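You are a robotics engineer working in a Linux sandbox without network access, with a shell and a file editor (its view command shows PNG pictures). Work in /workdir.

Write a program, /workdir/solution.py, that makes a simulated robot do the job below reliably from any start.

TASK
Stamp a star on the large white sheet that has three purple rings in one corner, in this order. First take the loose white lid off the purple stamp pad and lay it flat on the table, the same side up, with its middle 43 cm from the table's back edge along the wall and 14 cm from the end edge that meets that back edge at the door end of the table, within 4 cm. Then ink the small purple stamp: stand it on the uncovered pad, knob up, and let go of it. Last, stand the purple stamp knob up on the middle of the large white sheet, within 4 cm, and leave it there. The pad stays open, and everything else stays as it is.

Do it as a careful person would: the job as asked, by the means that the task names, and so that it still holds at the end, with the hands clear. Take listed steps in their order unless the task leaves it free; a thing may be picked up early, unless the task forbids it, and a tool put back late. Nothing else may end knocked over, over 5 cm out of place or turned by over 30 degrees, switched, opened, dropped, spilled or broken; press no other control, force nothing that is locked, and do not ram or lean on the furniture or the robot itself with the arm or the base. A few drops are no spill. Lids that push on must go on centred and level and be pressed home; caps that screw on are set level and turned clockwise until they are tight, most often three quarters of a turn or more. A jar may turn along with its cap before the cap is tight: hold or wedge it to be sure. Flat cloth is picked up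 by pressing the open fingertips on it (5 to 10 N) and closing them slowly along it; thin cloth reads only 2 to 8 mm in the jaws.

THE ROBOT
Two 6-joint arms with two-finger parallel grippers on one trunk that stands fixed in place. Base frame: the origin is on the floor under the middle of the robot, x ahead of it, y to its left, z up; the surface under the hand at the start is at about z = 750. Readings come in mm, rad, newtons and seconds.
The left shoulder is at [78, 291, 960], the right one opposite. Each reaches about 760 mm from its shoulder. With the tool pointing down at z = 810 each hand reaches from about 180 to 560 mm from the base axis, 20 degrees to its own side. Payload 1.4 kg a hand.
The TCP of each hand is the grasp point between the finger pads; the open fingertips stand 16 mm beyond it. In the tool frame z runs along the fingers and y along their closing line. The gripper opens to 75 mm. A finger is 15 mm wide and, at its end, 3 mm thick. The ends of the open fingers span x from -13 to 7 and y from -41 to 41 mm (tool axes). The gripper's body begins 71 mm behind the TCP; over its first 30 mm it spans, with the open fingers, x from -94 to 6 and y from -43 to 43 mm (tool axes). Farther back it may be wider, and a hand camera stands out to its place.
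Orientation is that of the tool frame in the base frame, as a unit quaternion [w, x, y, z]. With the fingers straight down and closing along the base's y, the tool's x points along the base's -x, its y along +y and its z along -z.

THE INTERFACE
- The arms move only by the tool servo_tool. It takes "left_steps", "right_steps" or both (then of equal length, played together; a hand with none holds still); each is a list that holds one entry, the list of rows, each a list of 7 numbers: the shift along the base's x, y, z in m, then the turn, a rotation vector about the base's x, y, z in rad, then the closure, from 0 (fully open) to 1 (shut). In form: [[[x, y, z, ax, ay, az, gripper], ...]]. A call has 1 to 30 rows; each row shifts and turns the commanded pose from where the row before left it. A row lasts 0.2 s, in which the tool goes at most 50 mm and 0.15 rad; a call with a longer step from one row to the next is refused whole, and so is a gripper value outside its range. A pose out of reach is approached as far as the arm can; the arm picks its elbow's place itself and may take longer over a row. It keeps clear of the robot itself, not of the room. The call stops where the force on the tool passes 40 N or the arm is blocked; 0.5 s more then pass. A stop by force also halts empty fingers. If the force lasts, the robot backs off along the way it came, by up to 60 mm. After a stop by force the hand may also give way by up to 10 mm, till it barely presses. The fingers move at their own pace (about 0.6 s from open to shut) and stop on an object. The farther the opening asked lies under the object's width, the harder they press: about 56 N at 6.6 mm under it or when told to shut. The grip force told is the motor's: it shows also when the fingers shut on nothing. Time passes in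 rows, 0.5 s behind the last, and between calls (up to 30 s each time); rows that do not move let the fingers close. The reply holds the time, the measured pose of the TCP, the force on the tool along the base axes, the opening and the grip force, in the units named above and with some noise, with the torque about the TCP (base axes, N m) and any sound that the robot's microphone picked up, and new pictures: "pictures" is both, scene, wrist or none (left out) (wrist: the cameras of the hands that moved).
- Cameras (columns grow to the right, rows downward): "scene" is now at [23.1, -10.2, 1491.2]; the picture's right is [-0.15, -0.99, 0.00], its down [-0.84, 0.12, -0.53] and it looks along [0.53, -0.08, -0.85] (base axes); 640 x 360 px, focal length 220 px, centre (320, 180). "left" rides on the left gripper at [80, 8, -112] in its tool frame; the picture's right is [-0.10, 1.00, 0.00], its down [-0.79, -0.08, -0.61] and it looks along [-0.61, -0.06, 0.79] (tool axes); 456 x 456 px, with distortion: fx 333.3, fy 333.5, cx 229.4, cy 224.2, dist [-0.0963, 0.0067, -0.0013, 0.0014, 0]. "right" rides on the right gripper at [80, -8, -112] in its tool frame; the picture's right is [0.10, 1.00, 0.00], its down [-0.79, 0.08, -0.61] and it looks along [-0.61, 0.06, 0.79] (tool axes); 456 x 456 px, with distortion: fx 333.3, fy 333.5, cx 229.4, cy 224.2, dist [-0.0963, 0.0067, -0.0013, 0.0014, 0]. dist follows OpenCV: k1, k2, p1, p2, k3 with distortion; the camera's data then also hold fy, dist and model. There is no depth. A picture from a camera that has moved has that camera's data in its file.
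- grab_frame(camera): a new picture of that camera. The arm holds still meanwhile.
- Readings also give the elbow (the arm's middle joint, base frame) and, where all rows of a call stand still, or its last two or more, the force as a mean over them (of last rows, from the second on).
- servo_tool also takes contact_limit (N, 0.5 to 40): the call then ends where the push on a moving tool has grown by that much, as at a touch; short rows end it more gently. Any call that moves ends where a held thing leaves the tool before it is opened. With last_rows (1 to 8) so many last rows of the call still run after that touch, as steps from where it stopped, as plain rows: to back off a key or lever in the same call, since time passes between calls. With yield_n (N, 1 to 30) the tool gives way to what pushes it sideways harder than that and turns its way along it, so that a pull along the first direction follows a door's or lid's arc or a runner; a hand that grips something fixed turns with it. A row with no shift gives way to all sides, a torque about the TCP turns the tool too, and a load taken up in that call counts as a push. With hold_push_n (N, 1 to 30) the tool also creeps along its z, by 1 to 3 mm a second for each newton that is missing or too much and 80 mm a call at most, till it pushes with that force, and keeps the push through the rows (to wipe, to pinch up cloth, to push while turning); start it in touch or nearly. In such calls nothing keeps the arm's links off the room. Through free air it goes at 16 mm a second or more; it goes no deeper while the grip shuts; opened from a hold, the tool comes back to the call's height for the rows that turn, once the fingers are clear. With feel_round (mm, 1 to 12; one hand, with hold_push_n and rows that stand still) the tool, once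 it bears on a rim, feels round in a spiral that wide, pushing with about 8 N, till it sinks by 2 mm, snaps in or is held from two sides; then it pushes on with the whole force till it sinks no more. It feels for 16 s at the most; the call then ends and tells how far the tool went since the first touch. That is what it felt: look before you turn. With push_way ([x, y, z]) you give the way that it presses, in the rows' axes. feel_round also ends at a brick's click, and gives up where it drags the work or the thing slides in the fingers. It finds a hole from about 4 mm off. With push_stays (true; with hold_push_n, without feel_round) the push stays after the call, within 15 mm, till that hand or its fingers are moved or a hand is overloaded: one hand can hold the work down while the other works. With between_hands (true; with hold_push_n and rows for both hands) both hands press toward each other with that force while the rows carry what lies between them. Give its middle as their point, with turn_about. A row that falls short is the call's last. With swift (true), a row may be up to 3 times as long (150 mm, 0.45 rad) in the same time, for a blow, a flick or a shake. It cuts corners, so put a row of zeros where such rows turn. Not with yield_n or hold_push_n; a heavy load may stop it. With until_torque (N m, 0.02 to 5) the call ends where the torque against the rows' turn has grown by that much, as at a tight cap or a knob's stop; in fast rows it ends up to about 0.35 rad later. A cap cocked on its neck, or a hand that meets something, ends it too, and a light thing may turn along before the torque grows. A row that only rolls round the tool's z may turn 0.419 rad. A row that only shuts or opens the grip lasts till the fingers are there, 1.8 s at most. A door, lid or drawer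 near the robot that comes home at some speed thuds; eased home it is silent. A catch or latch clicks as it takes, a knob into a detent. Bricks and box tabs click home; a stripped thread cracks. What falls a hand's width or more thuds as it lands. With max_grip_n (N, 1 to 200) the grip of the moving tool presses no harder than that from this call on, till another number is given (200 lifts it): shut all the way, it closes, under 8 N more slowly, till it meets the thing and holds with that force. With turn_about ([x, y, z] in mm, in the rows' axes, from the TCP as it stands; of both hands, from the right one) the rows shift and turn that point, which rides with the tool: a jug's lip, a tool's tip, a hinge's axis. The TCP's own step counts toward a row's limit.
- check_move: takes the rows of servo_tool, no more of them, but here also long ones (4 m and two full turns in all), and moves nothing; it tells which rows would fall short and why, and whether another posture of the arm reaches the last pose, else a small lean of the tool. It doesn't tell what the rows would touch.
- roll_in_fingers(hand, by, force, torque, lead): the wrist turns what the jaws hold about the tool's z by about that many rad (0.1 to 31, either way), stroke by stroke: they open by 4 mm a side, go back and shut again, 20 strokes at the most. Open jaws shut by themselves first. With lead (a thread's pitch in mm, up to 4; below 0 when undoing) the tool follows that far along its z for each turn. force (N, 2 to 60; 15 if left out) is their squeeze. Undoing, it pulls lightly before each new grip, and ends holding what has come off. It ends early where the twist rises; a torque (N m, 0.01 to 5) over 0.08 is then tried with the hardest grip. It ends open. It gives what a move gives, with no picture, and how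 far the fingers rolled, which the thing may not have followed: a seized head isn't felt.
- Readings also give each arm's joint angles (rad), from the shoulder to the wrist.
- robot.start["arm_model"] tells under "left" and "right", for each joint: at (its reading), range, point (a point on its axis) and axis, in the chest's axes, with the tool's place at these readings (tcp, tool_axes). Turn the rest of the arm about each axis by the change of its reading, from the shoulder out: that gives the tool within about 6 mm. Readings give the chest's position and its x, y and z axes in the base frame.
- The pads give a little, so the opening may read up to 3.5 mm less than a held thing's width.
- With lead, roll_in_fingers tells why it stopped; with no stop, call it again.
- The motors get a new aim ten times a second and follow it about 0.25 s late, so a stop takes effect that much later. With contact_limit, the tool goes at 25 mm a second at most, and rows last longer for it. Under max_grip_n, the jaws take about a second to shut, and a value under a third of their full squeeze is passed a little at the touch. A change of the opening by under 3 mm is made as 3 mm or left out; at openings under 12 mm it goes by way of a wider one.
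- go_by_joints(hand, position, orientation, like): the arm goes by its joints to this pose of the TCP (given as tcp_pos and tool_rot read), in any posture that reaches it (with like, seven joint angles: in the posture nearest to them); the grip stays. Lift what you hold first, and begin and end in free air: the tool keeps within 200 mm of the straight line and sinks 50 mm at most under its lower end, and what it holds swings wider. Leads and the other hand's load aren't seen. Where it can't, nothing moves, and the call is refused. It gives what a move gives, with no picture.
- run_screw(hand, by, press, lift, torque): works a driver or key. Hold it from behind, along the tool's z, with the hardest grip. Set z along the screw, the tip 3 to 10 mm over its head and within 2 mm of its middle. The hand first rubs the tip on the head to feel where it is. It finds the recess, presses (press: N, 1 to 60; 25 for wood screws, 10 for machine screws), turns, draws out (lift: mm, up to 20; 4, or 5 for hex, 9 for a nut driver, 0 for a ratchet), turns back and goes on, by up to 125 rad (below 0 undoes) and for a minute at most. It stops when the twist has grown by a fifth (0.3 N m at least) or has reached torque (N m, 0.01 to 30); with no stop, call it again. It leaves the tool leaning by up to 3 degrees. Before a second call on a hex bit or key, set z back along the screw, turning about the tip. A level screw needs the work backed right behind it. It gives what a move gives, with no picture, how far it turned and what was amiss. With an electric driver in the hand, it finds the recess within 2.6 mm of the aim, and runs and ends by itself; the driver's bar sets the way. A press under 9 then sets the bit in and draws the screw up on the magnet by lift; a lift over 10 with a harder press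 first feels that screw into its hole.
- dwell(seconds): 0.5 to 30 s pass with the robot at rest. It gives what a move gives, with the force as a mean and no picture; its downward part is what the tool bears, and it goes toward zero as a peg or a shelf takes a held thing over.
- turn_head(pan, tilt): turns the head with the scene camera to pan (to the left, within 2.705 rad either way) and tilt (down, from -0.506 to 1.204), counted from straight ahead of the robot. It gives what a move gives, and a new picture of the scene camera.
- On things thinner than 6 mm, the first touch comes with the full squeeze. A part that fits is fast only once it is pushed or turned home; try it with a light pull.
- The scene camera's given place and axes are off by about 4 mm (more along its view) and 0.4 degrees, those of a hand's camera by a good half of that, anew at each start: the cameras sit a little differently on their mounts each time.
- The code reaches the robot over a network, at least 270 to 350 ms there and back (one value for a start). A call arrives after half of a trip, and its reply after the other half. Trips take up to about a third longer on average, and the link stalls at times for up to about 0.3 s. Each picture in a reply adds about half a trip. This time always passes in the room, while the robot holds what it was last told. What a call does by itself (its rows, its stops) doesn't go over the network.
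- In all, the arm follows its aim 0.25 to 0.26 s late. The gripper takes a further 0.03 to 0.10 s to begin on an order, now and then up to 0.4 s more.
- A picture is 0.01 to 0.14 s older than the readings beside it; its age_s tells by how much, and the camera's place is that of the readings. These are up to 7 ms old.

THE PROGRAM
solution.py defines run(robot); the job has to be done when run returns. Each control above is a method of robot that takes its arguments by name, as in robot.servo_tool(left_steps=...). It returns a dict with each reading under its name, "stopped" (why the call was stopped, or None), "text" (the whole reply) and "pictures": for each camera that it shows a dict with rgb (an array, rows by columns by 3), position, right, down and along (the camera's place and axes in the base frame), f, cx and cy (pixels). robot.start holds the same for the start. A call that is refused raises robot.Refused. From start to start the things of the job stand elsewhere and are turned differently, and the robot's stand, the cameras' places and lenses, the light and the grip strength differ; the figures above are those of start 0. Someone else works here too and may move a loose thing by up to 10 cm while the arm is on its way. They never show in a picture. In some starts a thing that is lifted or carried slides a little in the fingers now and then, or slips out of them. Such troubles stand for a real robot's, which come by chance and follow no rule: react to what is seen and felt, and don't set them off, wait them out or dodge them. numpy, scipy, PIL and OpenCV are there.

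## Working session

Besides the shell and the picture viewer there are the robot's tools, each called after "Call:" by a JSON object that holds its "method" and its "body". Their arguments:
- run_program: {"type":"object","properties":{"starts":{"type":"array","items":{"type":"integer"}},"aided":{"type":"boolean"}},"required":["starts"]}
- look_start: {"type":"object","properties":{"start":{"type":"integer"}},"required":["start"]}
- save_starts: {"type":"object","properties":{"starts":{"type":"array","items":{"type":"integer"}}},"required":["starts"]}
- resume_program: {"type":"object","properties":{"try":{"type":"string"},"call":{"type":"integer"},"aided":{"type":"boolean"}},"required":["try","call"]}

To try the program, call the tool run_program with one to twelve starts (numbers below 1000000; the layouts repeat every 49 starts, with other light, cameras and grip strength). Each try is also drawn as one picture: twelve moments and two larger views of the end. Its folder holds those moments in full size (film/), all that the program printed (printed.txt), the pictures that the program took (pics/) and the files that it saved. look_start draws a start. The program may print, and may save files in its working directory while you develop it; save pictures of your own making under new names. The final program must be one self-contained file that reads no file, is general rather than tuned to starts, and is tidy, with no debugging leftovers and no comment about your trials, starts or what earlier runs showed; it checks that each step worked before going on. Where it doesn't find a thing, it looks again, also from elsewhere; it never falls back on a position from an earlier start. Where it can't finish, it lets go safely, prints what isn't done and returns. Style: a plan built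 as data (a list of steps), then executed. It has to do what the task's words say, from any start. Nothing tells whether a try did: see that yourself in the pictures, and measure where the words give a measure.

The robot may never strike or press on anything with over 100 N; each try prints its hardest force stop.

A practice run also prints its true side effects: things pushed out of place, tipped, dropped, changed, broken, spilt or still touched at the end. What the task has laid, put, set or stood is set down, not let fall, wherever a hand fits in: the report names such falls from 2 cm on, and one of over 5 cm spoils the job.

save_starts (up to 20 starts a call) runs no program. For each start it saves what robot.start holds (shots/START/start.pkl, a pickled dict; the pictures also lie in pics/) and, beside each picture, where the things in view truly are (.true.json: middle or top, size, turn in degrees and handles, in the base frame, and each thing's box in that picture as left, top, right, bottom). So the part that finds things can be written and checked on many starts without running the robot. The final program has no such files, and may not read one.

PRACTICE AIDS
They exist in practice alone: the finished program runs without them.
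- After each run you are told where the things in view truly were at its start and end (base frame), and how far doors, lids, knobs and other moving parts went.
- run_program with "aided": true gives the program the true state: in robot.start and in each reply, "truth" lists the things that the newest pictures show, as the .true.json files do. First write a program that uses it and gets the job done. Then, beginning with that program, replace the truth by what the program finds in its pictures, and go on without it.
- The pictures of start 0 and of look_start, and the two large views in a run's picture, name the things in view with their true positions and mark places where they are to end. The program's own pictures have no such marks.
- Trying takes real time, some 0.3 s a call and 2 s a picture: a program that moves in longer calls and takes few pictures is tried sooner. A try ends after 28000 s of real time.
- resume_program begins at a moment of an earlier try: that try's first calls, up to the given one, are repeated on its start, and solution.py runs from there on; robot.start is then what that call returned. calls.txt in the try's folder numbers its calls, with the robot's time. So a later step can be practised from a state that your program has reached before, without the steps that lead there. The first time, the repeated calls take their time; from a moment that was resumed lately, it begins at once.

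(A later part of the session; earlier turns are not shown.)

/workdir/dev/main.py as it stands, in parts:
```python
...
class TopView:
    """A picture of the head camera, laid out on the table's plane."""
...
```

```bash
cd /workdir; ls; ls dev runs; wc -l dev/*.py; cat dev/main.py
```

```text
dev
pics
runs
shots
solution.py
start0
summ.py
dev:
base.py
cam.py
core.py
dbg.py
kin.py
main.py
mont.py
mount.py
shape.py
testhead.py
wrap.py

runs:
002_start1
004_start0
005_start0
006_start0
007_start1
   32 dev/base.py
   10 dev/cam.py
  265 dev/core.py
   24 dev/dbg.py
   49 dev/kin.py
  732 dev/main.py
   12 dev/mont.py
   60 dev/mount.py
   83 dev/shape.py
   11 dev/testhead.py
   55 dev/wrap.py
 1333 total
"""Uncover the purple stamp pad, ink the purple stamp and stand it on the large white sheet.

The head camera finds the things and the table's corner. Each hand then fits the things' outlines in its
own camera, which also tells how far the hand lies from its readings. Units: mm, degrees, newtons.
"""
from collections import namedtuple

import cv2
import numpy as np
from scipy.ndimage import map_coordinates
from scipy.optimize import least_squares
from scipy.spatial.transform import Rotation

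TABLE = 750.0
LID_FROM_BACK_EDGE, LID_FROM_END_EDGE = 430.0, 140.0
UP = np.array([0.0, 0.0, 1.0])


class Failed(Exception):
    """A step did not work out."""


# ---------------------------------------------------------------- geometry

def turn(rotvec):
    return Rotation.from_rotvec(rotvec, degrees=True).as_matrix()


def heading(azimuth):
    return np.array([np.cos(np.radians(azimuth)), np.sin(np.radians(azimuth)), 0.0])


def azimuth_of(vector):
    return np.degrees(np.arctan2(vector[1], vector[0]))


def apart(a, b):
    return np.linalg.norm((a - b)[:2])


def tool_axes(azimuth, lean):
    """Fingers leaning from straight down toward the azimuth, with their closing line level."""
    return turn(azimuth * UP) @ turn([0, -lean, 0]) @ np.diag([-1.0, 1.0, -1.0])


def prism(profile, x0, x1):
    return np.array([(x, y, z) for x in (x0, x1) for y, z in profile], float)


def lathe(profile):
    return np.array([r * heading(a) + z * UP for r, z in profile for a in range(0, 360, 15)])


# Each thing as convex parts in its own axes, from the middle of its foot.
LID_WALL = [(-31.5, 12.7), (31.5, 12.7), (31.5, 0), (-24, 0), (-31.5, 8.4)]
LID_PLATE = [(-31.5, 12.7), (25.3, 12.7), (25.3, 11.7), (-31.5, 8.4)]
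SHAPES = {
    "lid": [prism(LID_PLATE, -46, 46), prism(LID_WALL, -46, -44), prism(LID_WALL, 44, 46)],
    "pad": [prism([(-30, 0), (30, 0), (30, 13), (-30, 13)], -43, 43)],
    "stamp": [lathe([(13.8, 2.4), (13.8, 7.4)]), lathe([(7.8, 7.4), (6.6, 25.6), (4.7, 27)])],
    "sheet": [prism([(-105, 0), (105, 0)], -148.5, 148.5)],
}
COLOURS = {"lid": "white", "sheet": "white", "pad": "purple", "stamp": "lilac"}
LID_ON_PAD, INK_HEIGHT = 2.3, 12.5

# One finger in the tool's axes, with y from its inner face: its outline as the hand camera sees it, and its bulk.
FINGER_OUTLINE = np.array([(-37.1, 0, -30), (-24.9, 0, -10), (-16.4, 0, 3), (-5.4, 0, 15), (7.2, 0.3, 16),
                           (7, 3.6, 9), (8, 6, -12), (10, 9.9, -28), (11.5, 14.9, -44)])
FINGER_BULK = np.vstack([FINGER_OUTLINE, [(-55, 0, -62), (13, 0, -62), (13, 28, -62)]])
FINGERTIP = np.array([6.5, 0.0, 16.0])
FULL_OPENING = 75.0
CAMERA, CAMERA_LOWEST = np.array([80.0, 0.0, -112.0]), TABLE + 22.0

# How far a fit may turn and shift a thing (about and along the base's x, y, z).
FIXED = np.zeros(6)
STANDING = np.array([0, 0, 8, 25, 25, 0.0])
LOOSE = np.array([5, 5, 5, 5, 5, 5.0])


class Thing:
    def __init__(self, name, foot, yaw=0.0):
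        self.name, self.foot, self.axes = name, np.array(foot, float), turn(yaw * UP)

    @property
    def yaw(self):
        return azimuth_of(self.axes[:, 0])

    def place(self, points, change=FIXED):
        return np.asarray(points, float) @ (turn(change[:3]) @ self.axes).T + self.foot + change[3:]

    def holds(self, point, margin=0.0):
        """Whether the point lies over the thing, at least the margin inside its edges."""
        half = np.abs(np.vstack(SHAPES[self.name])).max(0)
        return bool((np.abs((point - self.foot) @ self.axes) < half - margin)[:2].all())


# ---------------------------------------------------------------- pictures

class View:
    """A picture with its camera. `error` is how the camera's carrier is turned and shifted from its reading."""

    def __init__(self, picture, grey, carrier=None, mount=np.zeros(3)):
        self.size = np.array(picture["rgb"].shape[1::-1])
        self.carrier = carrier or (np.array(picture["position"]), np.eye(3))
        self.origin = np.array(picture["position"]) + self.carrier[1] @ mount
        self.axes = Rotation.from_matrix([picture[k] for k in ("right", "down", "along")]).as_matrix()
        self.focal = np.array([picture["f"], picture.get("fy", picture["f"])])
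        self.centre = np.array([picture["cx"], picture["cy"]])
        self.dist = np.array(picture.get("dist", np.zeros(5)), float)
        self.error = np.zeros(6)
        self.hidden = np.zeros(picture["rgb"].shape[:2], np.uint8)
        r, g, b = cv2.split(cv2.GaussianBlur((picture["rgb"] * (grey.mean() / grey)).astype(np.float32), (0, 0), 0.8))
        white = (r + g + b) / 3
        self.maps = {"white": white, "purple": b - g, "brown": (r - np.maximum(g, b)) / (white + 10),
                     "lilac": np.clip(4 * np.minimum(r - g, b - g) - 0.2 * white, 0, r),
                     "cool": 100 * (b - r) / (white + 10), "shade": 100 * np.log(white + 10)}

    def project(self, points, error=None):
        error = self.error if error is None else error
        p, R = self.carrier
        as_read = ((points - p) @ R - error[3:]) @ turn(error[:3]) @ R.T + p
        cam = (as_read - self.origin) @ self.axes.T
        x, y = (np.clip(cam[..., k] / np.maximum(cam[..., 2], 1.0), -1.7, 1.7) for k in (0, 1))
        k1, k2, p1, p2, k3 = self.dist
        r2 = x * x + y * y
        radial = 1 + r2 * (k1 + r2 * (k2 + r2 * k3))
        bent = np.stack([x * radial + 2 * p1 * x * y + p2 * (r2 + 2 * x * x),
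                         y * radial + p1 * (r2 + 2 * y * y) + 2 * p2 * x * y], -1)
        return bent * self.focal + self.centre

    def sample(self, colour, uv):
        return map_coordinates(self.maps[colour], [uv[..., 1], uv[..., 0]], order=1, mode="nearest")

    def contrast(self, colour, uv, normals, width):
        return self.sample(colour, uv - width * normals) - self.sample(colour, uv + width * normals)

    def sees(self, uv):
        px = np.clip(np.round(uv).astype(int), 0, self.size - 1)
        return (uv > 2).all(-1) & (uv < self.size - 3).all(-1) & (self.hidden[px[..., 1], px[..., 0]] == 0)

    def project_tool(self, points):
        return self.project(points @ self.carrier[1].T + self.carrier[0], np.zeros(6))

    def hide_gripper(self, opening):
        for side in (-1, 1):
            finger = self.project_tool((FINGER_BULK + [0, opening / 2, 0]) * [1, side, 1])
            cv2.fillConvexPoly(self.hidden, cv2.convexHull(np.round(finger).astype(np.int32)), 1)
        self.hidden[int(0.72 * self.size[1]):] = 1
        self.hidden = cv2.dilate(self.hidden, np.ones((9, 9)))

    def mount_offset(self, opening):
        """How far a hand camera sits from its given place, found from where it sees the two fingers."""
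        shares = ((np.arange(6) + 0.5) / 6)[:, None]
        ways = np.repeat(np.diff(FINGER_OUTLINE, axis=0), len(shares), 0)
        one = np.vstack([a + shares * (b - a) for a, b in zip(FINGER_OUTLINE, FINGER_OUTLINE[1:])]) + [0, opening / 2, 0]
        points, ways = np.vstack([one * [1, -1, 1], one]), np.vstack([ways * [1, -1, 1], -ways])
        normals = normals_of(self.project_tool(points + 0.01 * ways) - self.project_tool(points))
        normals *= np.sign(normals[0, 0])
        best = np.zeros(3)
        for span, step, width in ((8, 1.0, 2.5), (1.2, 0.3, 1.2)):
            offsets = best + grid(span, step, 3)
            uv = self.project_tool(points - offsets[:, None])
            cool, shade = (self.contrast(colour, uv, normals, width) for colour in ("cool", "shade"))
            best = offsets[np.sqrt(np.hypot(np.maximum(cool, 0), 0.3 * shade)).mean(1).argmax()]
        return best

    def hulls(self, thing):
        return [cv2.convexHull(self.project(thing.place(part)).astype(np.float32)) for part in SHAPES[thing.name]]

    def outline(self, thing, others):
        """The outline of a thing as far as it shows: points in its own axes, their pixels, outward normals."""
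        order = ("sheet", "pad", "lid", "stamp")
        covers = [h for o in others if order.index(o.name) > order.index(thing.name) for h in self.hulls(o)]
        hulls, rows = self.hulls(thing), []
        for k, part in enumerate(SHAPES[thing.name]):
            corners = self.project(thing.place(part)).astype(np.float32)
            ring = cv2.convexHull(corners, returnPoints=False)[:, 0]
            for a, b in zip(ring, np.roll(ring, -1)):
                count = min(50, int(np.linalg.norm(corners[a] - corners[b]) / 4 + 0.85))
                if not count:
                    continue
                points = part[a] + ((np.arange(count) + 0.5) / count)[:, None] * (part[b] - part[a])
                uv = self.project(thing.place(points))
                normals = normals_of(self.project(thing.place(points + 0.01 * (part[b] - part[a]))) - uv)
                for point, at, normal in zip(points, uv, normals):
                    beside = tuple(map(float, at + 1.5 * normal))
                    if (all(cv2.pointPolygonTest(h, beside, False) < 0 for j, h in enumerate(hulls) if j != k)
                            and all(cv2.pointPolygonTest(h, beside, True) < -3 for h in covers)):
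                        rows.append(np.r_[point, at, normal])
        rows = np.array(rows).reshape(-1, 7)
        rows = rows[self.sees(rows[:, 3:5]) & rows[:, 5:].any(1)]
        return rows[:, :3], rows[:, 3:5], rows[:, 5:]

    def edges(self, colour, uv, normals, reach):
        """Where a colour falls off most along each normal, and whether that is a clear edge."""
        offsets = np.arange(-reach - 0.5, reach + 0.6, 0.5)
        probes = uv[:, None] + offsets[:, None] * normals[:, None]
        fall = self.contrast(colour, probes, normals[:, None], 0.5) * self.sees(probes)
        k = fall[:, 1:-1].argmax(1) + 1
        a, b, c = (fall[np.arange(len(k)), k + d] for d in (-1, 0, 1))
        shift = offsets[k] + 0.25 * np.clip((a - c) / np.minimum(a - 2 * b + c, -1e-6), -1, 1)
        return uv + normals * shift[:, None], b > 2.5

    def common_shift(self, things, span):
        """The shift in the picture that lays the things' outlines best on their edges."""
        shifts = grid(span, 3, 2)
        score = np.zeros(len(shifts))
        for thing in things:
            _, uv, normals = self.outline(thing, things)
            moved = uv + shifts[:, None]
            fall = self.contrast(COLOURS[thing.name], moved, normals, 3) * self.sees(moved)
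            score += np.sqrt(np.clip(fall, 0, 60)).sum(1) / np.sqrt(len(uv) + 20)
        return shifts[(score * (1 - 0.1 * np.linalg.norm(shifts, axis=1) / span)).argmax()]

    def fit(self, freedom, doubt, span=0, reaches=(9, 6, 3, 2)):
        """Fit the view's error (within `doubt`: degrees, mm) and the poses of the things (keys of `freedom`)
        to the picture's edges. Gives for each thing the share of its outline that was matched."""
        things = list(freedom)
        sigma = np.array([np.repeat(doubt, 3)] + [freedom[t] for t in things], float)
        free, start, spent = sigma > 0, self.error.copy(), np.zeros(sigma.shape)
        shift = self.common_shift(things, span) if span else np.zeros(2)

        def changes(step):
            change = np.zeros(sigma.shape)
            change[free] = step * sigma[free]
            return change

        def misses(change):
            return [((self.project(thing.place(points, own), self.error + change[0]) - edge) * normals).sum(1)
                    for thing, own, (points, normals, edge, _) in zip(things, change[1:], matches)]

        def cost(step):
            miss = np.concatenate([m[match[3]] for m, match in zip(misses(changes(step)), matches)])
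            return np.r_[0.7 * np.sign(miss) * np.sqrt(np.log1p((miss / scale) ** 2)), spent[free] / sigma[free] + step]

        for reach in reaches:
            matches = []
            for thing in things:
                points, uv, normals = self.outline(thing, things)
                matches.append((points, normals, *self.edges(COLOURS[thing.name], uv + shift, normals, reach)))
            scale, shift = max(0.7, reach / 4, np.linalg.norm(shift) / 4), np.zeros(2)
            change = changes(least_squares(cost, np.zeros(free.sum()), max_nfev=12).x)
            left = misses(change)
            spent += change
            self.error = start + spent[0]
            for thing, own in zip(things, change[1:]):
                thing.foot, thing.axes = thing.foot + own[3:], turn(own[:3]) @ thing.axes
        return {thing.name: np.sum((np.abs(miss) < 1.2) & match[3]) / max(len(miss), 12)
                for thing, miss, match in zip(things, left, matches)}


def grid(span, step, dimensions):
    ticks = np.arange(-span, span + step / 2, step)
    return np.stack(np.meshgrid(*[ticks] * dimensions), -1).reshape(-1, dimensions)


def normals_of(ways):
    return ways[:, ::-1] * [1, -1] / (np.linalg.norm(ways, axis=1, keepdims=True) + 1e-9)


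class TopView:
    """A picture of the head camera, laid out on the table's plane."""
    CELL = 2.5

    def __init__(self, picture):
        rgb = picture["rgb"].reshape(-1, 3).astype(float)
        self.view = View(picture, np.median(rgb[rgb.sum(1) > np.percentile(rgb.sum(1), 80)], 0))
        self.points = np.stack(np.meshgrid(np.arange(100, 1150, self.CELL), np.arange(-600, 800, self.CELL), TABLE), -1)[:, :, 0]
        uv = self.view.project(self.points)
        self.seen = self.view.sees(uv)
        self.maps = {c: self.view.sample(c, uv) * self.seen for c in ("white", "purple", "lilac", "brown")}
        wood = cv2.GaussianBlur(self.maps["brown"], (0, 0), 2) > 0.06
        self.rim = max(self.blobs(wood, 5), key=cv2.contourArea, default=None)
        if self.rim is None:
            raise Failed("the table was not found")
        self.table = cv2.fillPoly(np.zeros(wood.shape, np.uint8), [self.rim], 1) > 0
        self.wood_level = np.median(self.maps["white"][self.table & wood])

    @staticmethod
    def blobs(mask, thinnest=1):
        mask = cv2.morphologyEx(mask.astype(np.uint8), cv2.MORPH_OPEN, np.ones((thinnest, thinnest)))
        return cv2.findContours(mask, cv2.RETR_EXTERNAL, cv2.CHAIN_APPROX_NONE)[0]

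    def lowered(self, point, height):
        """The foot of what shows at this point of the plane and stands this high over it."""
        eye = self.view.origin
        return np.r_[(eye + (point - eye) * (1 - height / (eye[2] - TABLE)))[:2], TABLE]

    def corner(self):
        """The table's corner at the door end, the left one when facing the wall, and the azimuth toward the wall."""
        dark = (self.maps["white"] < 1.6 * self.wood_level) & self.seen
        wall = cv2.dilate((~dark & self.seen & ~self.table).astype(np.uint8), np.ones((3, 3))) > 0
< truncated lines 332-451 >
...@ axis)
                joint = turn(np.degrees(angle) * axis)
                shift, rot = shift + rot @ (point - joint @ point), rot @ joint
            tcp, axes = rot @ self.home[0] + shift, np.array(axes)
            miss = np.r_[p - tcp, 200 * Rotation.from_matrix(R @ (rot @ self.home[1]).T).as_rotvec()]
            if np.linalg.norm(miss) < 0.3:
                return q[2]
            jacobian = np.vstack([np.cross(axes, tcp - np.array(points)).T, 200 * axes.T])
            step = np.linalg.solve(jacobian.T @ jacobian + 25 * np.eye(6), jacobian.T @ miss)
            q = np.clip(q + step * min(1, 0.3 / np.abs(step).max()), *self.limits.T)
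        return 0.0

    def servo(self, steps, rest=2, **options):
        """Play steps (mm and rad), then stand still. Fails if that is stopped or the load is gone."""
        rows = [[*map(float, np.r_[step[:3] / 1000, step[3:]]), self.closure] for step in [*steps, *np.zeros((rest, 6))]]
        self.parked = False
        stopped = self.link.call("servo_tool", **{f"{self.name}_steps": [rows]}, **options)["stopped"]
        if self.load and not GRIPS[self.load.name].width[0] < self.opening < GRIPS[self.load.name].width[1]:
            name, self.load = self.load.name, None
            raise Failed(f"the {name} slipped out of the fingers")
        if stopped:
            raise Failed(f"the {self.name} hand was stopped: {stopped}")

    def move(self, p, R, pace=30.0):
        """Go straight to a pose, by up to `pace` mm a row, easing in and out."""
        (p, R), (p0, R0) = self.as_read(p, R), self.reading()
        way = np.r_[p - p0, Rotation.from_matrix(R @ R0.T).as_rotvec()]
        count = int(min(np.ceil(max(np.linalg.norm(way[:3]) / pace, np.linalg.norm(way[3:]) / 0.09)) + 1, 28))
        weights = np.minimum(np.minimum(np.arange(count) + 1, count - np.arange(count)), 2.0)
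        self.servo(np.outer(weights / weights.sum(), way))

    def settle(self, p, R, within, pace=10.0, tries=5):
        """Move again and again by what is missing, since the soft joints stop short."""
        for _ in range(tries):
            p0, R0 = self.pose()
            if np.linalg.norm(p - p0) < within and Rotation.from_matrix(R @ R0.T).magnitude() < 0.02:
                return
            self.move(p, R, pace)
            if self.push > 12:
                raise Failed(f"the {self.name} hand bears on something")

    def rise(self, height, pace=15.0):
        p, R = self.pose()
        self.move(p + height * UP - 0.3 * height * heading(self.bearing(p)) * (height > 40), R, pace)

    def jaws(self, opening, force=200):
        self.closure = float(1 - opening / FULL_OPENING)
        self.servo([], rest=4, max_grip_n=force)

    def park(self):
        """Lift the hand clear and swing it aside, out of the head's view."""
        if self.parked:
            return
        height = TABLE + 130 - self.pose()[0][2]
        if height > 20:
            self.rise(height)
        side, self.closure = 1 if self.name == "left" else -1, 0.0
        self.move(np.array([230, side * 520, TABLE + 250]), tool_axes(side * 50, 0), pace=35)
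        self.parked = True

    def look(self, freedom, doubt, span=0):
        """Take a picture and fit the things and the hand's error to it. Gives how well each thing matched."""
        picture = self.link.call("grab_frame", camera=self.name)["pictures"][self.name]
        view = View(picture, self.grey, self.reading(), self.mount)
        view.hide_gripper(self.opening)
        view.error = self.error.copy()
        matched = view.fit(freedom, doubt, span)
        if max(matched.values()) > 0.5:
            self.error = view.error
        return matched

    def lower_until_borne(self, height):
        """Creep down until the support, expected with the TCP at this height, bears the load; then ease off."""
        friction, pressed = 2.0, 0.0
        for _ in range(25):
            before = self.pose()[0][2]
            self.servo([np.array([0, 0, -2.0, 0, 0, 0])])
            now = self.pose()[0][2]
            if before - now > 1.0 and self.push < friction + 2.5:
                friction, pressed = max(friction, min(self.push, 4.0)), 0.0
            elif self.push > friction:
                pressed += 2.0 - (before - now)
            if self.push > friction + (3 if now < height + 5 else 7) or now < height - 9:
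                break
        self.servo([np.array([0, 0, max(pressed - 1, 0), 0, 0, 0])])


# ---------------------------------------------------------------- grips

def lid_grip(hand, lid, lean):
    """The tool's pose on the lid. Along one long side the pad lies bare, so the jaws take the lid's near end wall,
    turned a little so that the finger on that side bears on the wall's corner and stands off the pad."""
    side = 1 if lid.axes[:, 0] @ (lid.foot - hand.points[0]) > 0 else -1
    azimuth = lid.yaw + (10 if side > 0 else 170)
    R = tool_axes(azimuth, lean)
    corner = lid.place([-46 * side, 31.5, 0])
    p = corner - 6.5 * heading(azimuth) - 32.7 * side * heading(azimuth + 90)
    p[2] = max(corner[2] + 1.7, TABLE + 3) - (R @ FINGERTIP)[2]
    return p, R


def stamp_grip(hand, stamp, lean):
    """The tool's pose on the stamp's knob, leaning no more than keeps the hand's camera off the table."""
    azimuth = hand.bearing(stamp.foot)
    while True:
        R = tool_axes(azimuth, lean)
        p = stamp.foot + 11.5 * UP - R @ FINGERTIP + 1.5 * heading(azimuth)
        if (p + R @ CAMERA)[2] > CAMERA_LOWEST:
            return p, R
        lean -= 1


Grip = namedtuple("Grip", "pose opening force width")
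GRIPS = {"lid": Grip(lid_grip, 75.0, 14, (56.0, 70.0)), "stamp": Grip(stamp_grip, 52.0, 25, (8.0, 19.0))}


def least_lean(hand, *things):
    """The least lean with which the hand can hold each of these, and lift it, with its elbow still bent."""
    for bend in (0.6, 0.35):
        for lean in range(28, 63, 2):
            poses = (GRIPS[thing.name].pose(hand, thing, lean) for thing in things)
            if all(hand.elbow_bend(p + 20 * UP, R) > bend for p, R in poses):
                return lean
    return np.inf


# ---------------------------------------------------------------- the job

class Job:
    GAZES = [(0.15, 0.9), (0.45, 0.95), (-0.15, 0.85), (0.15, 1.1)]

    def __init__(self, robot):
        self.link = Link(robot)
        self.hands = [Hand(self.link, name) for name in ("left", "right")]
        self.things, self.corner, self.to_wall = {}, None, None

    def survey(self, *wanted):
        """With the hands aside, find the things with the head, turning it elsewhere while some are missing."""
        for hand in self.hands:
            hand.park()
        found, trouble = {}, None
        for pan, tilt in self.GAZES:
            if np.abs(np.subtract(self.link.reply["head pan, tilt"], (pan, tilt))).max() > 0.02:
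                self.link.call("turn_head", pan=pan, tilt=tilt)
            try:
                top = TopView(self.link.call("grab_frame", camera="scene")["pictures"]["scene"])
                found = {**top.things(), **found}
                if self.corner is None:
                    self.corner, self.to_wall = top.corner()
            except Failed as failure:
                trouble = failure
                continue
            missing = [name for name in ("sheet", *wanted) if name not in found]
            if not missing:
                break
            trouble = Failed(f"the {missing[0]} was not found")
        else:
            raise trouble
        lid, pad, stamp = (found.get(name) for name in ("lid", "pad", "stamp"))
        if lid and not pad:
            lid.foot[2] += LID_ON_PAD
        if stamp and pad:
            foot = top.lowered(stamp.foot, INK_HEIGHT) + INK_HEIGHT * UP
            if pad.holds(foot, 3):
                stamp.foot = foot
        self.things = found

    def landmarks(self, hand):
        """The things that steady a hand's fit. From low down the sheet is too thin a sliver for that."""
        p, R = hand.pose()
        if (p + R @ CAMERA)[2] < TABLE + 50:
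            return {}
        return {self.things["sheet"]: FIXED}

    def sight(self, hand, thing, wide=False):
        """Find a standing thing anew in the hand's camera."""
        freedom = {**self.landmarks(hand), thing: STANDING}
        pad = self.things.get("pad")
        if pad and thing.name == "stamp" and pad.holds(thing.foot):
            freedom[pad] = STANDING
        doubt = (4, 10) if wide else (1, 4) if len(freedom) > 1 else (0.4, 3)
        if hand.look(freedom, doubt, span=57 if wide else 15)[thing.name] < 0.55:
            raise Failed(f"the {thing.name} is not where it was seen")

    def orient_lid(self, hand, lid):
        """The head cannot tell the lid's two long sides apart; the hand's camera can."""
        turned = Thing("lid", lid.foot, lid.yaw + 180)
        scores = [hand.look({**self.landmarks(hand), one: STANDING}, (4, 10), span=57)["lid"] for one in (turned, lid)]
        if scores[0] > scores[1]:
            lid.foot, lid.axes = turned.foot, turned.axes

    def pick(self, hand, thing, target):
        """Close in on the thing in stages, looking at each, and grip it. Gives the lean that it is held with."""
        grip = GRIPS[thing.name]
        p, R = grip.pose(hand, thing, least_lean(hand, thing, target))
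        hand.closure = 1 - grip.opening / FULL_OPENING
        hand.move(p + 85 * UP - 35 * heading(hand.bearing(p)), R)
        if thing.name == "lid":
            self.orient_lid(hand, thing)
        self.sight(hand, thing, wide=True)
        lean = least_lean(hand, thing, target)
        if lean == np.inf:
            raise Failed(f"the {thing.name} is out of reach")
        for height, within in ((40, 4.0), (18, 1.5), (0, 1.2)):
            for _ in range(3):
                p, R = grip.pose(hand, thing, lean)
                hand.settle(p + height * UP, R, within)
                self.sight(hand, thing)
                miss = np.linalg.norm(grip.pose(hand, thing, lean)[0] + height * UP - hand.pose()[0])
                if miss < 1.7 * within:
                    break
            if miss > within + 5:
                raise Failed(f"the {hand.name} hand does not get to the {thing.name}")
        hand.jaws(0, grip.force)
        if not grip.width[0] < hand.opening < grip.width[1]:
            raise Failed(f"the fingers did not get hold of the {thing.name}")
        hand.load = thing
        return lean

    def carry(self, hand, p, R):
        """Carry in short legs, so that the load keeps its height."""
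        p0, R0 = hand.pose()
        way = Rotation.from_matrix(R @ R0.T).as_rotvec(degrees=True)
        legs = int(apart(p, p0) / 90) + 1
        for share in np.arange(1, legs + 1) / legs:
            hand.move(p0 + share * (p - p0), turn(share * way) @ R0, pace=14)

    def bring(self, step):
        """Pick the step's thing up, stand it on its target, let go and look at it."""
        thing, target = self.things[step.thing], step.target(self)
        hand = min(self.hands, key=lambda h: least_lean(h, thing, target))
        if least_lean(hand, thing, target) == np.inf:
            raise Failed(f"no hand reaches both the {thing.name} and its place")
        grip = GRIPS[thing.name]
        lean = self.pick(hand, thing, target)
        p, R = hand.pose()
        hold = (thing.foot - p) @ R * [1, thing.name == "lid", 1]
        level = max(thing.foot[2], target.foot[2], TABLE + INK_HEIGHT) + 9
        hand.settle(p + (level - thing.foot[2]) * UP, R, 3.0, pace=6)
        R = grip.pose(hand, target, lean)[1]
        self.carry(hand, np.r_[target.foot[:2], level] - R @ hold, R)
        if step.support == "pad":
            for _ in range(2):
                hand.settle(np.r_[target.foot[:2], level] - R @ hold, R, 2.0)
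                p, now = hand.pose()
                thing.foot = p + now @ hold
                matched = hand.look({self.things["pad"]: STANDING, thing: LOOSE}, (0.7, 3), span=24)
                if matched["pad"] < 0.5:
                    raise Failed("the pad is not where it was seen")
                if matched["stamp"] > 0.55:
                    p, now = hand.pose()
                    hold = (thing.foot - p) @ now
                target = step.target(self)
        p = target.foot - R @ hold
        hand.settle(p + 6 * UP, R, 2.0, pace=6)
        hand.lower_until_borne(p[2])
        p, R = hand.pose()
        thing.foot, thing.axes = np.r_[(p + R @ hold)[:2], target.foot[2]], target.axes
        self.let_go(hand)
        self.sight(hand, thing, wide=True)

    def let_go(self, hand):
        """Open the fingers, after setting down what they still hold in the air, and draw the hand away."""
        opening = GRIPS[hand.load.name].opening if hand.load else FULL_OPENING
        hand.load = None
        hand.jaws(opening)
        p, R = hand.pose()
        hand.settle(p + 25 * UP, R, 8.0)
        hand.rise(55)

    def lid_place(self):
        foot = self.corner - LID_FROM_BACK_EDGE * heading(self.to_wall) - LID_FROM_END_EDGE * heading(self.to_wall + 90)
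        yaw = self.to_wall - 90
        return Thing("lid", foot, yaw if self.things["lid"].axes[:, 0] @ heading(yaw) > 0 else yaw + 180)

    def ink_place(self):
        """On the ink, a little toward the right shoulder, from which the pad is a long reach."""
        pad = self.things["pad"]
        way = np.sign((self.hands[1].points[0] - pad.foot) @ pad.axes)
        return Thing("stamp", pad.place([10 * way[0], 3 * way[1], INK_HEIGHT]))

    def sheet_place(self):
        return Thing("stamp", self.things["sheet"].foot)

    def holds(self, step):
        thing, target = self.things[step.thing], step.target(self)
        return apart(thing.foot, target.foot) < step.within

    def do(self, step):
        for _ in range(5):
            try:
                self.survey(step.thing, step.support)
                if not self.holds(step):
                    self.bring(step)
                    self.survey(step.thing, step.support)
                if self.holds(step):
                    return True
                print(f"{step.words}: the {step.thing} is not in its place")
            except Failed as failure:
                print(f"{step.words}: {failure}")
                for hand in self.hands:
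                    if not hand.parked:
                        self.let_go(hand)
        return False


Step = namedtuple("Step", "words thing support target within")
PLAN = [
    Step("lay the lid on the table", "lid", "sheet", Job.lid_place, 22),
    Step("stand the stamp on the pad", "stamp", "pad", Job.ink_place, 16),
    Step("stand the stamp on the sheet", "stamp", "sheet", Job.sheet_place, 22),
]


def run(robot):
    job = Job(robot)
    for number, step in enumerate(PLAN):
        if not job.do(step):
            print("Not done:", "; ".join(s.words for s in PLAN[number:]))
            return
    print("Done.")
```

```bash
cd /workdir; cat dev/wrap.py; cat dev/testhead.py; cat dev/mont.py
```

```text
# ======== development wrapper ========
import pickle, copy, time
np.set_printoptions(precision=1, suppress=True, linewidth=220)
LOG = []
def _tr(reply):
    return ' '.join(f"{t['name'].split()[-1]}{[int(v) for v in t['centre'][:2]]}z{t['foot_top_z'][0]:.0f}y{t['yaw']:.0f}t{t['tilt']}" for t in reply.get('truth', []) if 'tilt' in t and t['name'] != 'sun stamp')
def _th(t):
    return f"{t.name}{t.foot}y{t.yaw:.1f}t{np.degrees(np.arccos(min(1,t.axes[2,2]))):.0f}"
_call = Link.call
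def call(self, control, **a):
    r = _call(self, control, **a)
    self.n = getattr(self, 'n', 0) + 1
    if control == 'servo_tool':
        h = 'left' if 'left_steps' in a else 'right'
        rows = np.array(a[h + '_steps'][0])
        print(f"  #{self.n} t{r['t']} {h[0]} d{rows[:,:3].sum(0)*1000} at{np.array(r[h+'_tcp_pos'])} F{np.array(r.get(h+'_mean force',r[h+'_contact_force']))} w{r[h+'_gripper_width']} g{r[h+'_grasp_force']} el{r[h+'_joint angles'][3]:.2f}", r['stopped'] or '', [l for l in r['text'].split('\n') if 'sound' in l or 'heard' in l or 'short' in l] or '')
    return r
Link.call = call
_fit = View.fit
def fit(self, freedom, doubt, span=0, **k):
    self.before = ([(t.name, t.foot.copy(), t.axes.copy(), f) for t, f in freedom.items()], self.error.copy(), doubt, span)
    m = _fit(self, freedom, doubt, span, **k)
    View.last = (self, list(freedom), m)
    return m
View.fit = fit
def _draw(rgb, v, things, name):
    im = rgb[..., ::-1].copy()
    for t in things:
        for u in v.outline(t, things)[1]: im[int(round(u[1])), int(round(u[0]))] = (0, 255, 0)
    cv2.imwrite(name, im)
_look = Hand.look
def look(self, freedom, doubt, span=0):
    m = _look(self, freedom, doubt, span)
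    v, things, _ = View.last; r = self.link.reply
    print(f"LOOK #{self.link.n} {self.name[0]} err{v.error} tcp{self.pose()[0]}", ' '.join(f"{_th(t)}q{m[t.name]:.2f}" if t.name != 'sheet' else f"sh{m[t.name]:.2f}" for t in things), '|', _tr(r))
    LOG.append(dict(kind='look', n=self.link.n, hand=self.name, reply=r, grey=self.grey, mount=self.mount, before=v.before))
    _draw(r['pictures'][self.name]['rgb'], v, things, f"v{self.link.n:03d}_{self.name[0]}.png")
    return m
Hand.look = look
_survey = Job.survey
def survey(self, *w):
    try:
        _survey(self, *w)
    finally:
        LOG.append(dict(kind='head', n=self.link.n, reply=self.link.reply))
    print(f"SURVEY #{self.link.n}", ' '.join(_th(t) for t in self.things.values()), 'goal', self.lid_place().foot if 'lid' in self.things else None, '|', _tr(self.link.reply))
Job.survey = survey
_run = run
def run(robot):
    try:
        _run(robot)
    finally:
        pickle.dump(LOG, open('log.pkl', 'wb'))
import sys,pickle,time; sys.path.insert(0,'/workdir/dev')
from main import *
np.set_printoptions(precision=1,suppress=True,linewidth=200)
P=[r['pictures']['scene'] for tag,r in pickle.load(open('/workdir/runs/004_start0/log.pkl','rb')) if tag=='head']
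P=[P[0],P[1],P[4]]+[l[2]['pictures']['scene'] for l in pickle.load(open('/workdir/runs/007_start1/log.pkl','rb')) if l[0]=='head']
for p in P:
    t0=time.time(); T=TopView(p); c,a=T.corner(); th=T.things()
    print(c,round(a,2),c-430*heading(a)-140*heading(a+90),[(t.name,t.foot,round(t.yaw,1)) for t in th.values()],round(time.time()-t0,1))
class R: start=pickle.load(open('/workdir/shots/0/start.pkl','rb'))
t0=time.time();j=Job(R);print([h.mount for h in j.hands],time.time()-t0)
t0=time.time();print([least_lean(h,Thing('stamp',[540,-13,750]),Thing('stamp',[628,119,762])) for h in j.hands],time.time()-t0)
import sys
from PIL import Image, ImageDraw
def mont(files,out,cols=3,scale=1):
    ims=[Image.open(f).convert('RGB') for f in files]
    ims=[i.resize((int(i.width*scale),int(i.height*scale)),Image.LANCZOS) for i in ims]
    w=max(i.width for i in ims);h=max(i.height for i in ims)
    m=Image.new('RGB',(w*cols,h*((len(ims)+cols-1)//cols)))
    for k,i in enumerate(ims):
        ImageDraw.Draw(i).text((3,3),files[k].split('/')[-1],fill=(255,255,0))
        m.paste(i,((k%cols)*w,(k//cols)*h))
    m.save(out)
if __name__=='__main__': mont(sys.argv[4:],sys.argv[1],int(sys.argv[2]),float(sys.argv[3]))
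```

```bash
cd /workdir; sed -n 255,400p dev/main.py
```

```text
def normals_of(ways):
    return ways[:, ::-1] * [1, -1] / (np.linalg.norm(ways, axis=1, keepdims=True) + 1e-9)


class TopView:
    """A picture of the head camera, laid out on the table's plane."""
    CELL = 2.5

    def __init__(self, picture):
        rgb = picture["rgb"].reshape(-1, 3).astype(float)
        self.view = View(picture, np.median(rgb[rgb.sum(1) > np.percentile(rgb.sum(1), 80)], 0))
        self.points = np.stack(np.meshgrid(np.arange(100, 1150, self.CELL), np.arange(-600, 800, self.CELL), TABLE), -1)[:, :, 0]
        uv = self.view.project(self.points)
        self.seen = self.view.sees(uv)
        self.maps = {c: self.view.sample(c, uv) * self.seen for c in ("white", "purple", "lilac", "brown")}
        wood = cv2.GaussianBlur(self.maps["brown"], (0, 0), 2) > 0.06
        self.rim = max(self.blobs(wood, 5), key=cv2.contourArea, default=None)
        if self.rim is None:
            raise Failed("the table was not found")
        self.table = cv2.fillPoly(np.zeros(wood.shape, np.uint8), [self.rim], 1) > 0
        self.wood_level = np.median(self.maps["white"][self.table & wood])

    @staticmethod
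    def blobs(mask, thinnest=1):
        mask = cv2.morphologyEx(mask.astype(np.uint8), cv2.MORPH_OPEN, np.ones((thinnest, thinnest)))
        return cv2.findContours(mask, cv2.RETR_EXTERNAL, cv2.CHAIN_APPROX_NONE)[0]

    def lowered(self, point, height):
        """The foot of what shows at this point of the plane and stands this high over it."""
        eye = self.view.origin
        return np.r_[(eye + (point - eye) * (1 - height / (eye[2] - TABLE)))[:2], TABLE]

    def corner(self):
        """The table's corner at the door end, the left one when facing the wall, and the azimuth toward the wall."""
        dark = (self.maps["white"] < 1.6 * self.wood_level) & self.seen
        wall = cv2.dilate((~dark & self.seen & ~self.table).astype(np.uint8), np.ones((3, 3))) > 0
        near = cv2.dilate(self.table.astype(np.uint8), np.ones((9, 9))) > 0
        rim = self.points[dark & wall & near]
        middle = self.points[self.table].mean(0)

        def edge(azimuth):
            depth = (rim - middle) @ heading(azimuth)
            count = np.convolve(np.histogram(depth, np.arange(0, 1000, 2))[0], np.ones(3), "same")
            return count.max(), rim[np.abs(depth - 2 * count.argmax() - 1) < 5]

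        back = edge(max(np.arange(-80, 80, 0.5), key=lambda a: edge(a)[0]))[1]
        if len(back) < 100:
            raise Failed("the table's back edge was not found")
        normal = np.linalg.svd(back[:, :2] - back[:, :2].mean(0), full_matrices=False)[2][1]
        azimuth = azimuth_of(normal * np.sign(normal[0]))
        end = edge(azimuth + 90)[1]
        if len(end) < 20:
            raise Failed("the table's end edge was not found")
        to_wall, to_door = heading(azimuth), heading(azimuth + 90)
        return np.median(back @ to_wall) * to_wall + np.median(end @ to_door) * to_door + TABLE * UP, azimuth

    def rectangle(self, name, mask, size, slack, height):
        """The blob on the table that is nearest to this size, as a thing."""
        best = None
        for blob in self.blobs(mask & self.table, 3):
            (column, row), sides, angle = cv2.minAreaRect(blob)
            miss = np.abs(np.sort(sides)[::-1] * self.CELL - size).max()
            if miss < slack and cv2.contourArea(blob) > 0.7 * sides[0] * sides[1]:
                middle = self.points[0, 0] + self.CELL * np.array([column, row, 0])
                yaw = angle if sides[0] > sides[1] else angle + 90
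                slack, best = miss, Thing(name, self.lowered(middle, height), (yaw + 90) % 180 - 90)
        return best

    def things(self):
        white, purple, lilac = (self.maps[c] for c in ("white", "purple", "lilac"))
        bright = white > np.sqrt(self.wood_level * np.percentile(white[self.table], 97))
        bright &= purple < 0.25 * white
        found = [self.rectangle("sheet", bright, (297, 210), 35, 0),
                 self.rectangle("lid", bright, (94, 59), 20, 11),
                 self.rectangle("pad", cv2.GaussianBlur(purple, (0, 0), 1.2) > 0.08 * self.wood_level, (92, 64), 20, 8)]
        found = [thing for thing in found if thing]
        if found:
            self.view.fit({thing: STANDING for thing in found}, (0, 0), reaches=(2, 1.5))
        spots = cv2.GaussianBlur(lilac, (0, 0), 2.5) * self.table * (np.linalg.norm(self.points[..., :2], axis=2) < 880)
        if spots.max() > 0.5 * self.wood_level:
            peak = self.points.reshape(-1, 3)[spots.argmax()]
            weights = spots ** 2 * (np.linalg.norm(self.points - peak, axis=2) < 20)
            found.append(Thing("stamp", self.lowered(np.tensordot(weights, self.points, 2) / weights.sum(), 12)))
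        return {thing.name: thing for thing in found}


# ---------------------------------------------------------------- the robot

class Link:
    """Calls the robot and keeps its newest reply."""

    def __init__(self, robot):
        self.robot, self.reply = robot, robot.start

    def call(self, control, **arguments):
        try:
            self.reply = getattr(self.robot, control)(**arguments)
        except self.robot.Refused as refusal:
            raise Failed(f"{control} was refused: {refusal}") from refusal
        return self.reply


class Hand:
    """One arm. Its poses are true ones: the readings corrected by the error that its camera has shown."""
    JOINTS = [0, 1, 3, 4, 5, 6]

    def __init__(self, link, name):
        self.link, self.name = link, name
        self.error, self.closure, self.parked, self.load = np.zeros(6), 0.0, False, None
        start = link.robot.start
        model, chest = start["arm_model"][name], np.array(start["chest position"])
        self.at, self.limits, points, axes = (np.array(model[k])[self.JOINTS] for k in ("at", "range", "point", "axis"))
        self.points, self.axes = points + chest, axes / np.linalg.norm(axes, axis=1, keepdims=True)
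        self.home = np.array(model["tcp"]) + chest, Rotation.from_matrix(np.array(model["tool_axes"]).T).as_matrix()
        picture = start["pictures"][name]
        rows, columns = picture["rgb"].shape[:2]
        gripper = picture["rgb"][int(0.88 * rows):int(0.97 * rows), columns // 3:2 * columns // 3]
        self.grey = gripper.reshape(-1, 3).mean(0)
        self.mount = View(picture, self.grey, self.reading()).mount_offset(self.opening)

    def read(self, key):
        return self.link.reply[f"{self.name}_{key}"]

    @property
    def opening(self):
        return self.read("gripper_width")

    @property
    def push(self):
        """The upward force on the tool, the joints' friction included."""
        return self.link.reply.get(f"{self.name}_mean force", self.read("contact_force"))[2]

    def reading(self):
        w, x, y, z = self.read("tool_rot")
        return np.array(self.read("tcp_pos")), Rotation.from_quat([x, y, z, w]).as_matrix()

    def pose(self):
        p, R = self.reading()
        return p + R @ self.error[3:], R @ turn(self.error[:3])

    def as_read(self, p, R):
        R = R @ turn(self.error[:3]).T
        return p - R @ self.error[3:], R
```

```bash
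cd /workdir; sed -n 400,425p dev/main.py; cat > dev/dh.py <<'E'
import sys,pickle,time; sys.path.insert(0,'/workdir/dev')
from main import *
P=[r['pictures']['scene'] for tag,r in pickle.load(open('/workdir/runs/004_start0/log.pkl','rb')) if tag=='head']
p=P[0]
T=TopView(p)
print(T.wood_level, np.percentile(T.maps['brown'][T.table],[5,50,95]))
w=T.maps['white']
ims=[np.clip(w*2,0,255),np.clip(T.maps['brown']*600+100,0,255),T.table*255]
im=np.hstack(ims).astype(np.uint8)
raw=np.clip((p['rgb']/255.)**0.6*255,0,255).astype(np.uint8)[...,::-1]
out=np.zeros((560+360,1260,3),np.uint8); out[:560]=im[...,None]; out[560:,:640]=raw
cv2.imwrite('/tmp/a.png',out)
E
python3 dev/dh.py
```

```text
    def bearing(self, point):
        return azimuth_of(point - self.points[0])

    def elbow_bend(self, p, R):
        """The elbow's bend in rad with the tool at this pose; 0 if that is out of reach."""
        p, R = self.as_read(p, R)
        q = self.at.copy()
        for _ in range(40):
            rot, shift, points, axes = np.eye(3), np.zeros(3), [], []
            for point, axis, angle in zip(self.points, self.axes, q - self.at):
                points.append(rot @ point + shift)
                axes.append(rot @ axis)
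                joint = turn(np.degrees(angle) * axis)
                shift, rot = shift + rot @ (point - joint @ point), rot @ joint
            tcp, axes = rot @ self.home[0] + shift, np.array(axes)
            miss = np.r_[p - tcp, 200 * Rotation.from_matrix(R @ (rot @ self.home[1]).T).as_rotvec()]
            if np.linalg.norm(miss) < 0.3:
                return q[2]
            jacobian = np.vstack([np.cross(axes, tcp - np.array(points)).T, 200 * axes.T])
            step = np.linalg.solve(jacobian.T @ jacobian + 25 * np.eye(6), jacobian.T @ miss)
            q = np.clip(q + step * min(1, 0.3 / np.abs(step).max()), *self.limits.T)
        return 0.0

    def servo(self, steps, rest=2, **options):
        """Play steps (mm and rad), then stand still. Fails if that is stopped or the load is gone."""
23.669195 [0.00156973 0.25515023 0.36159907]
```

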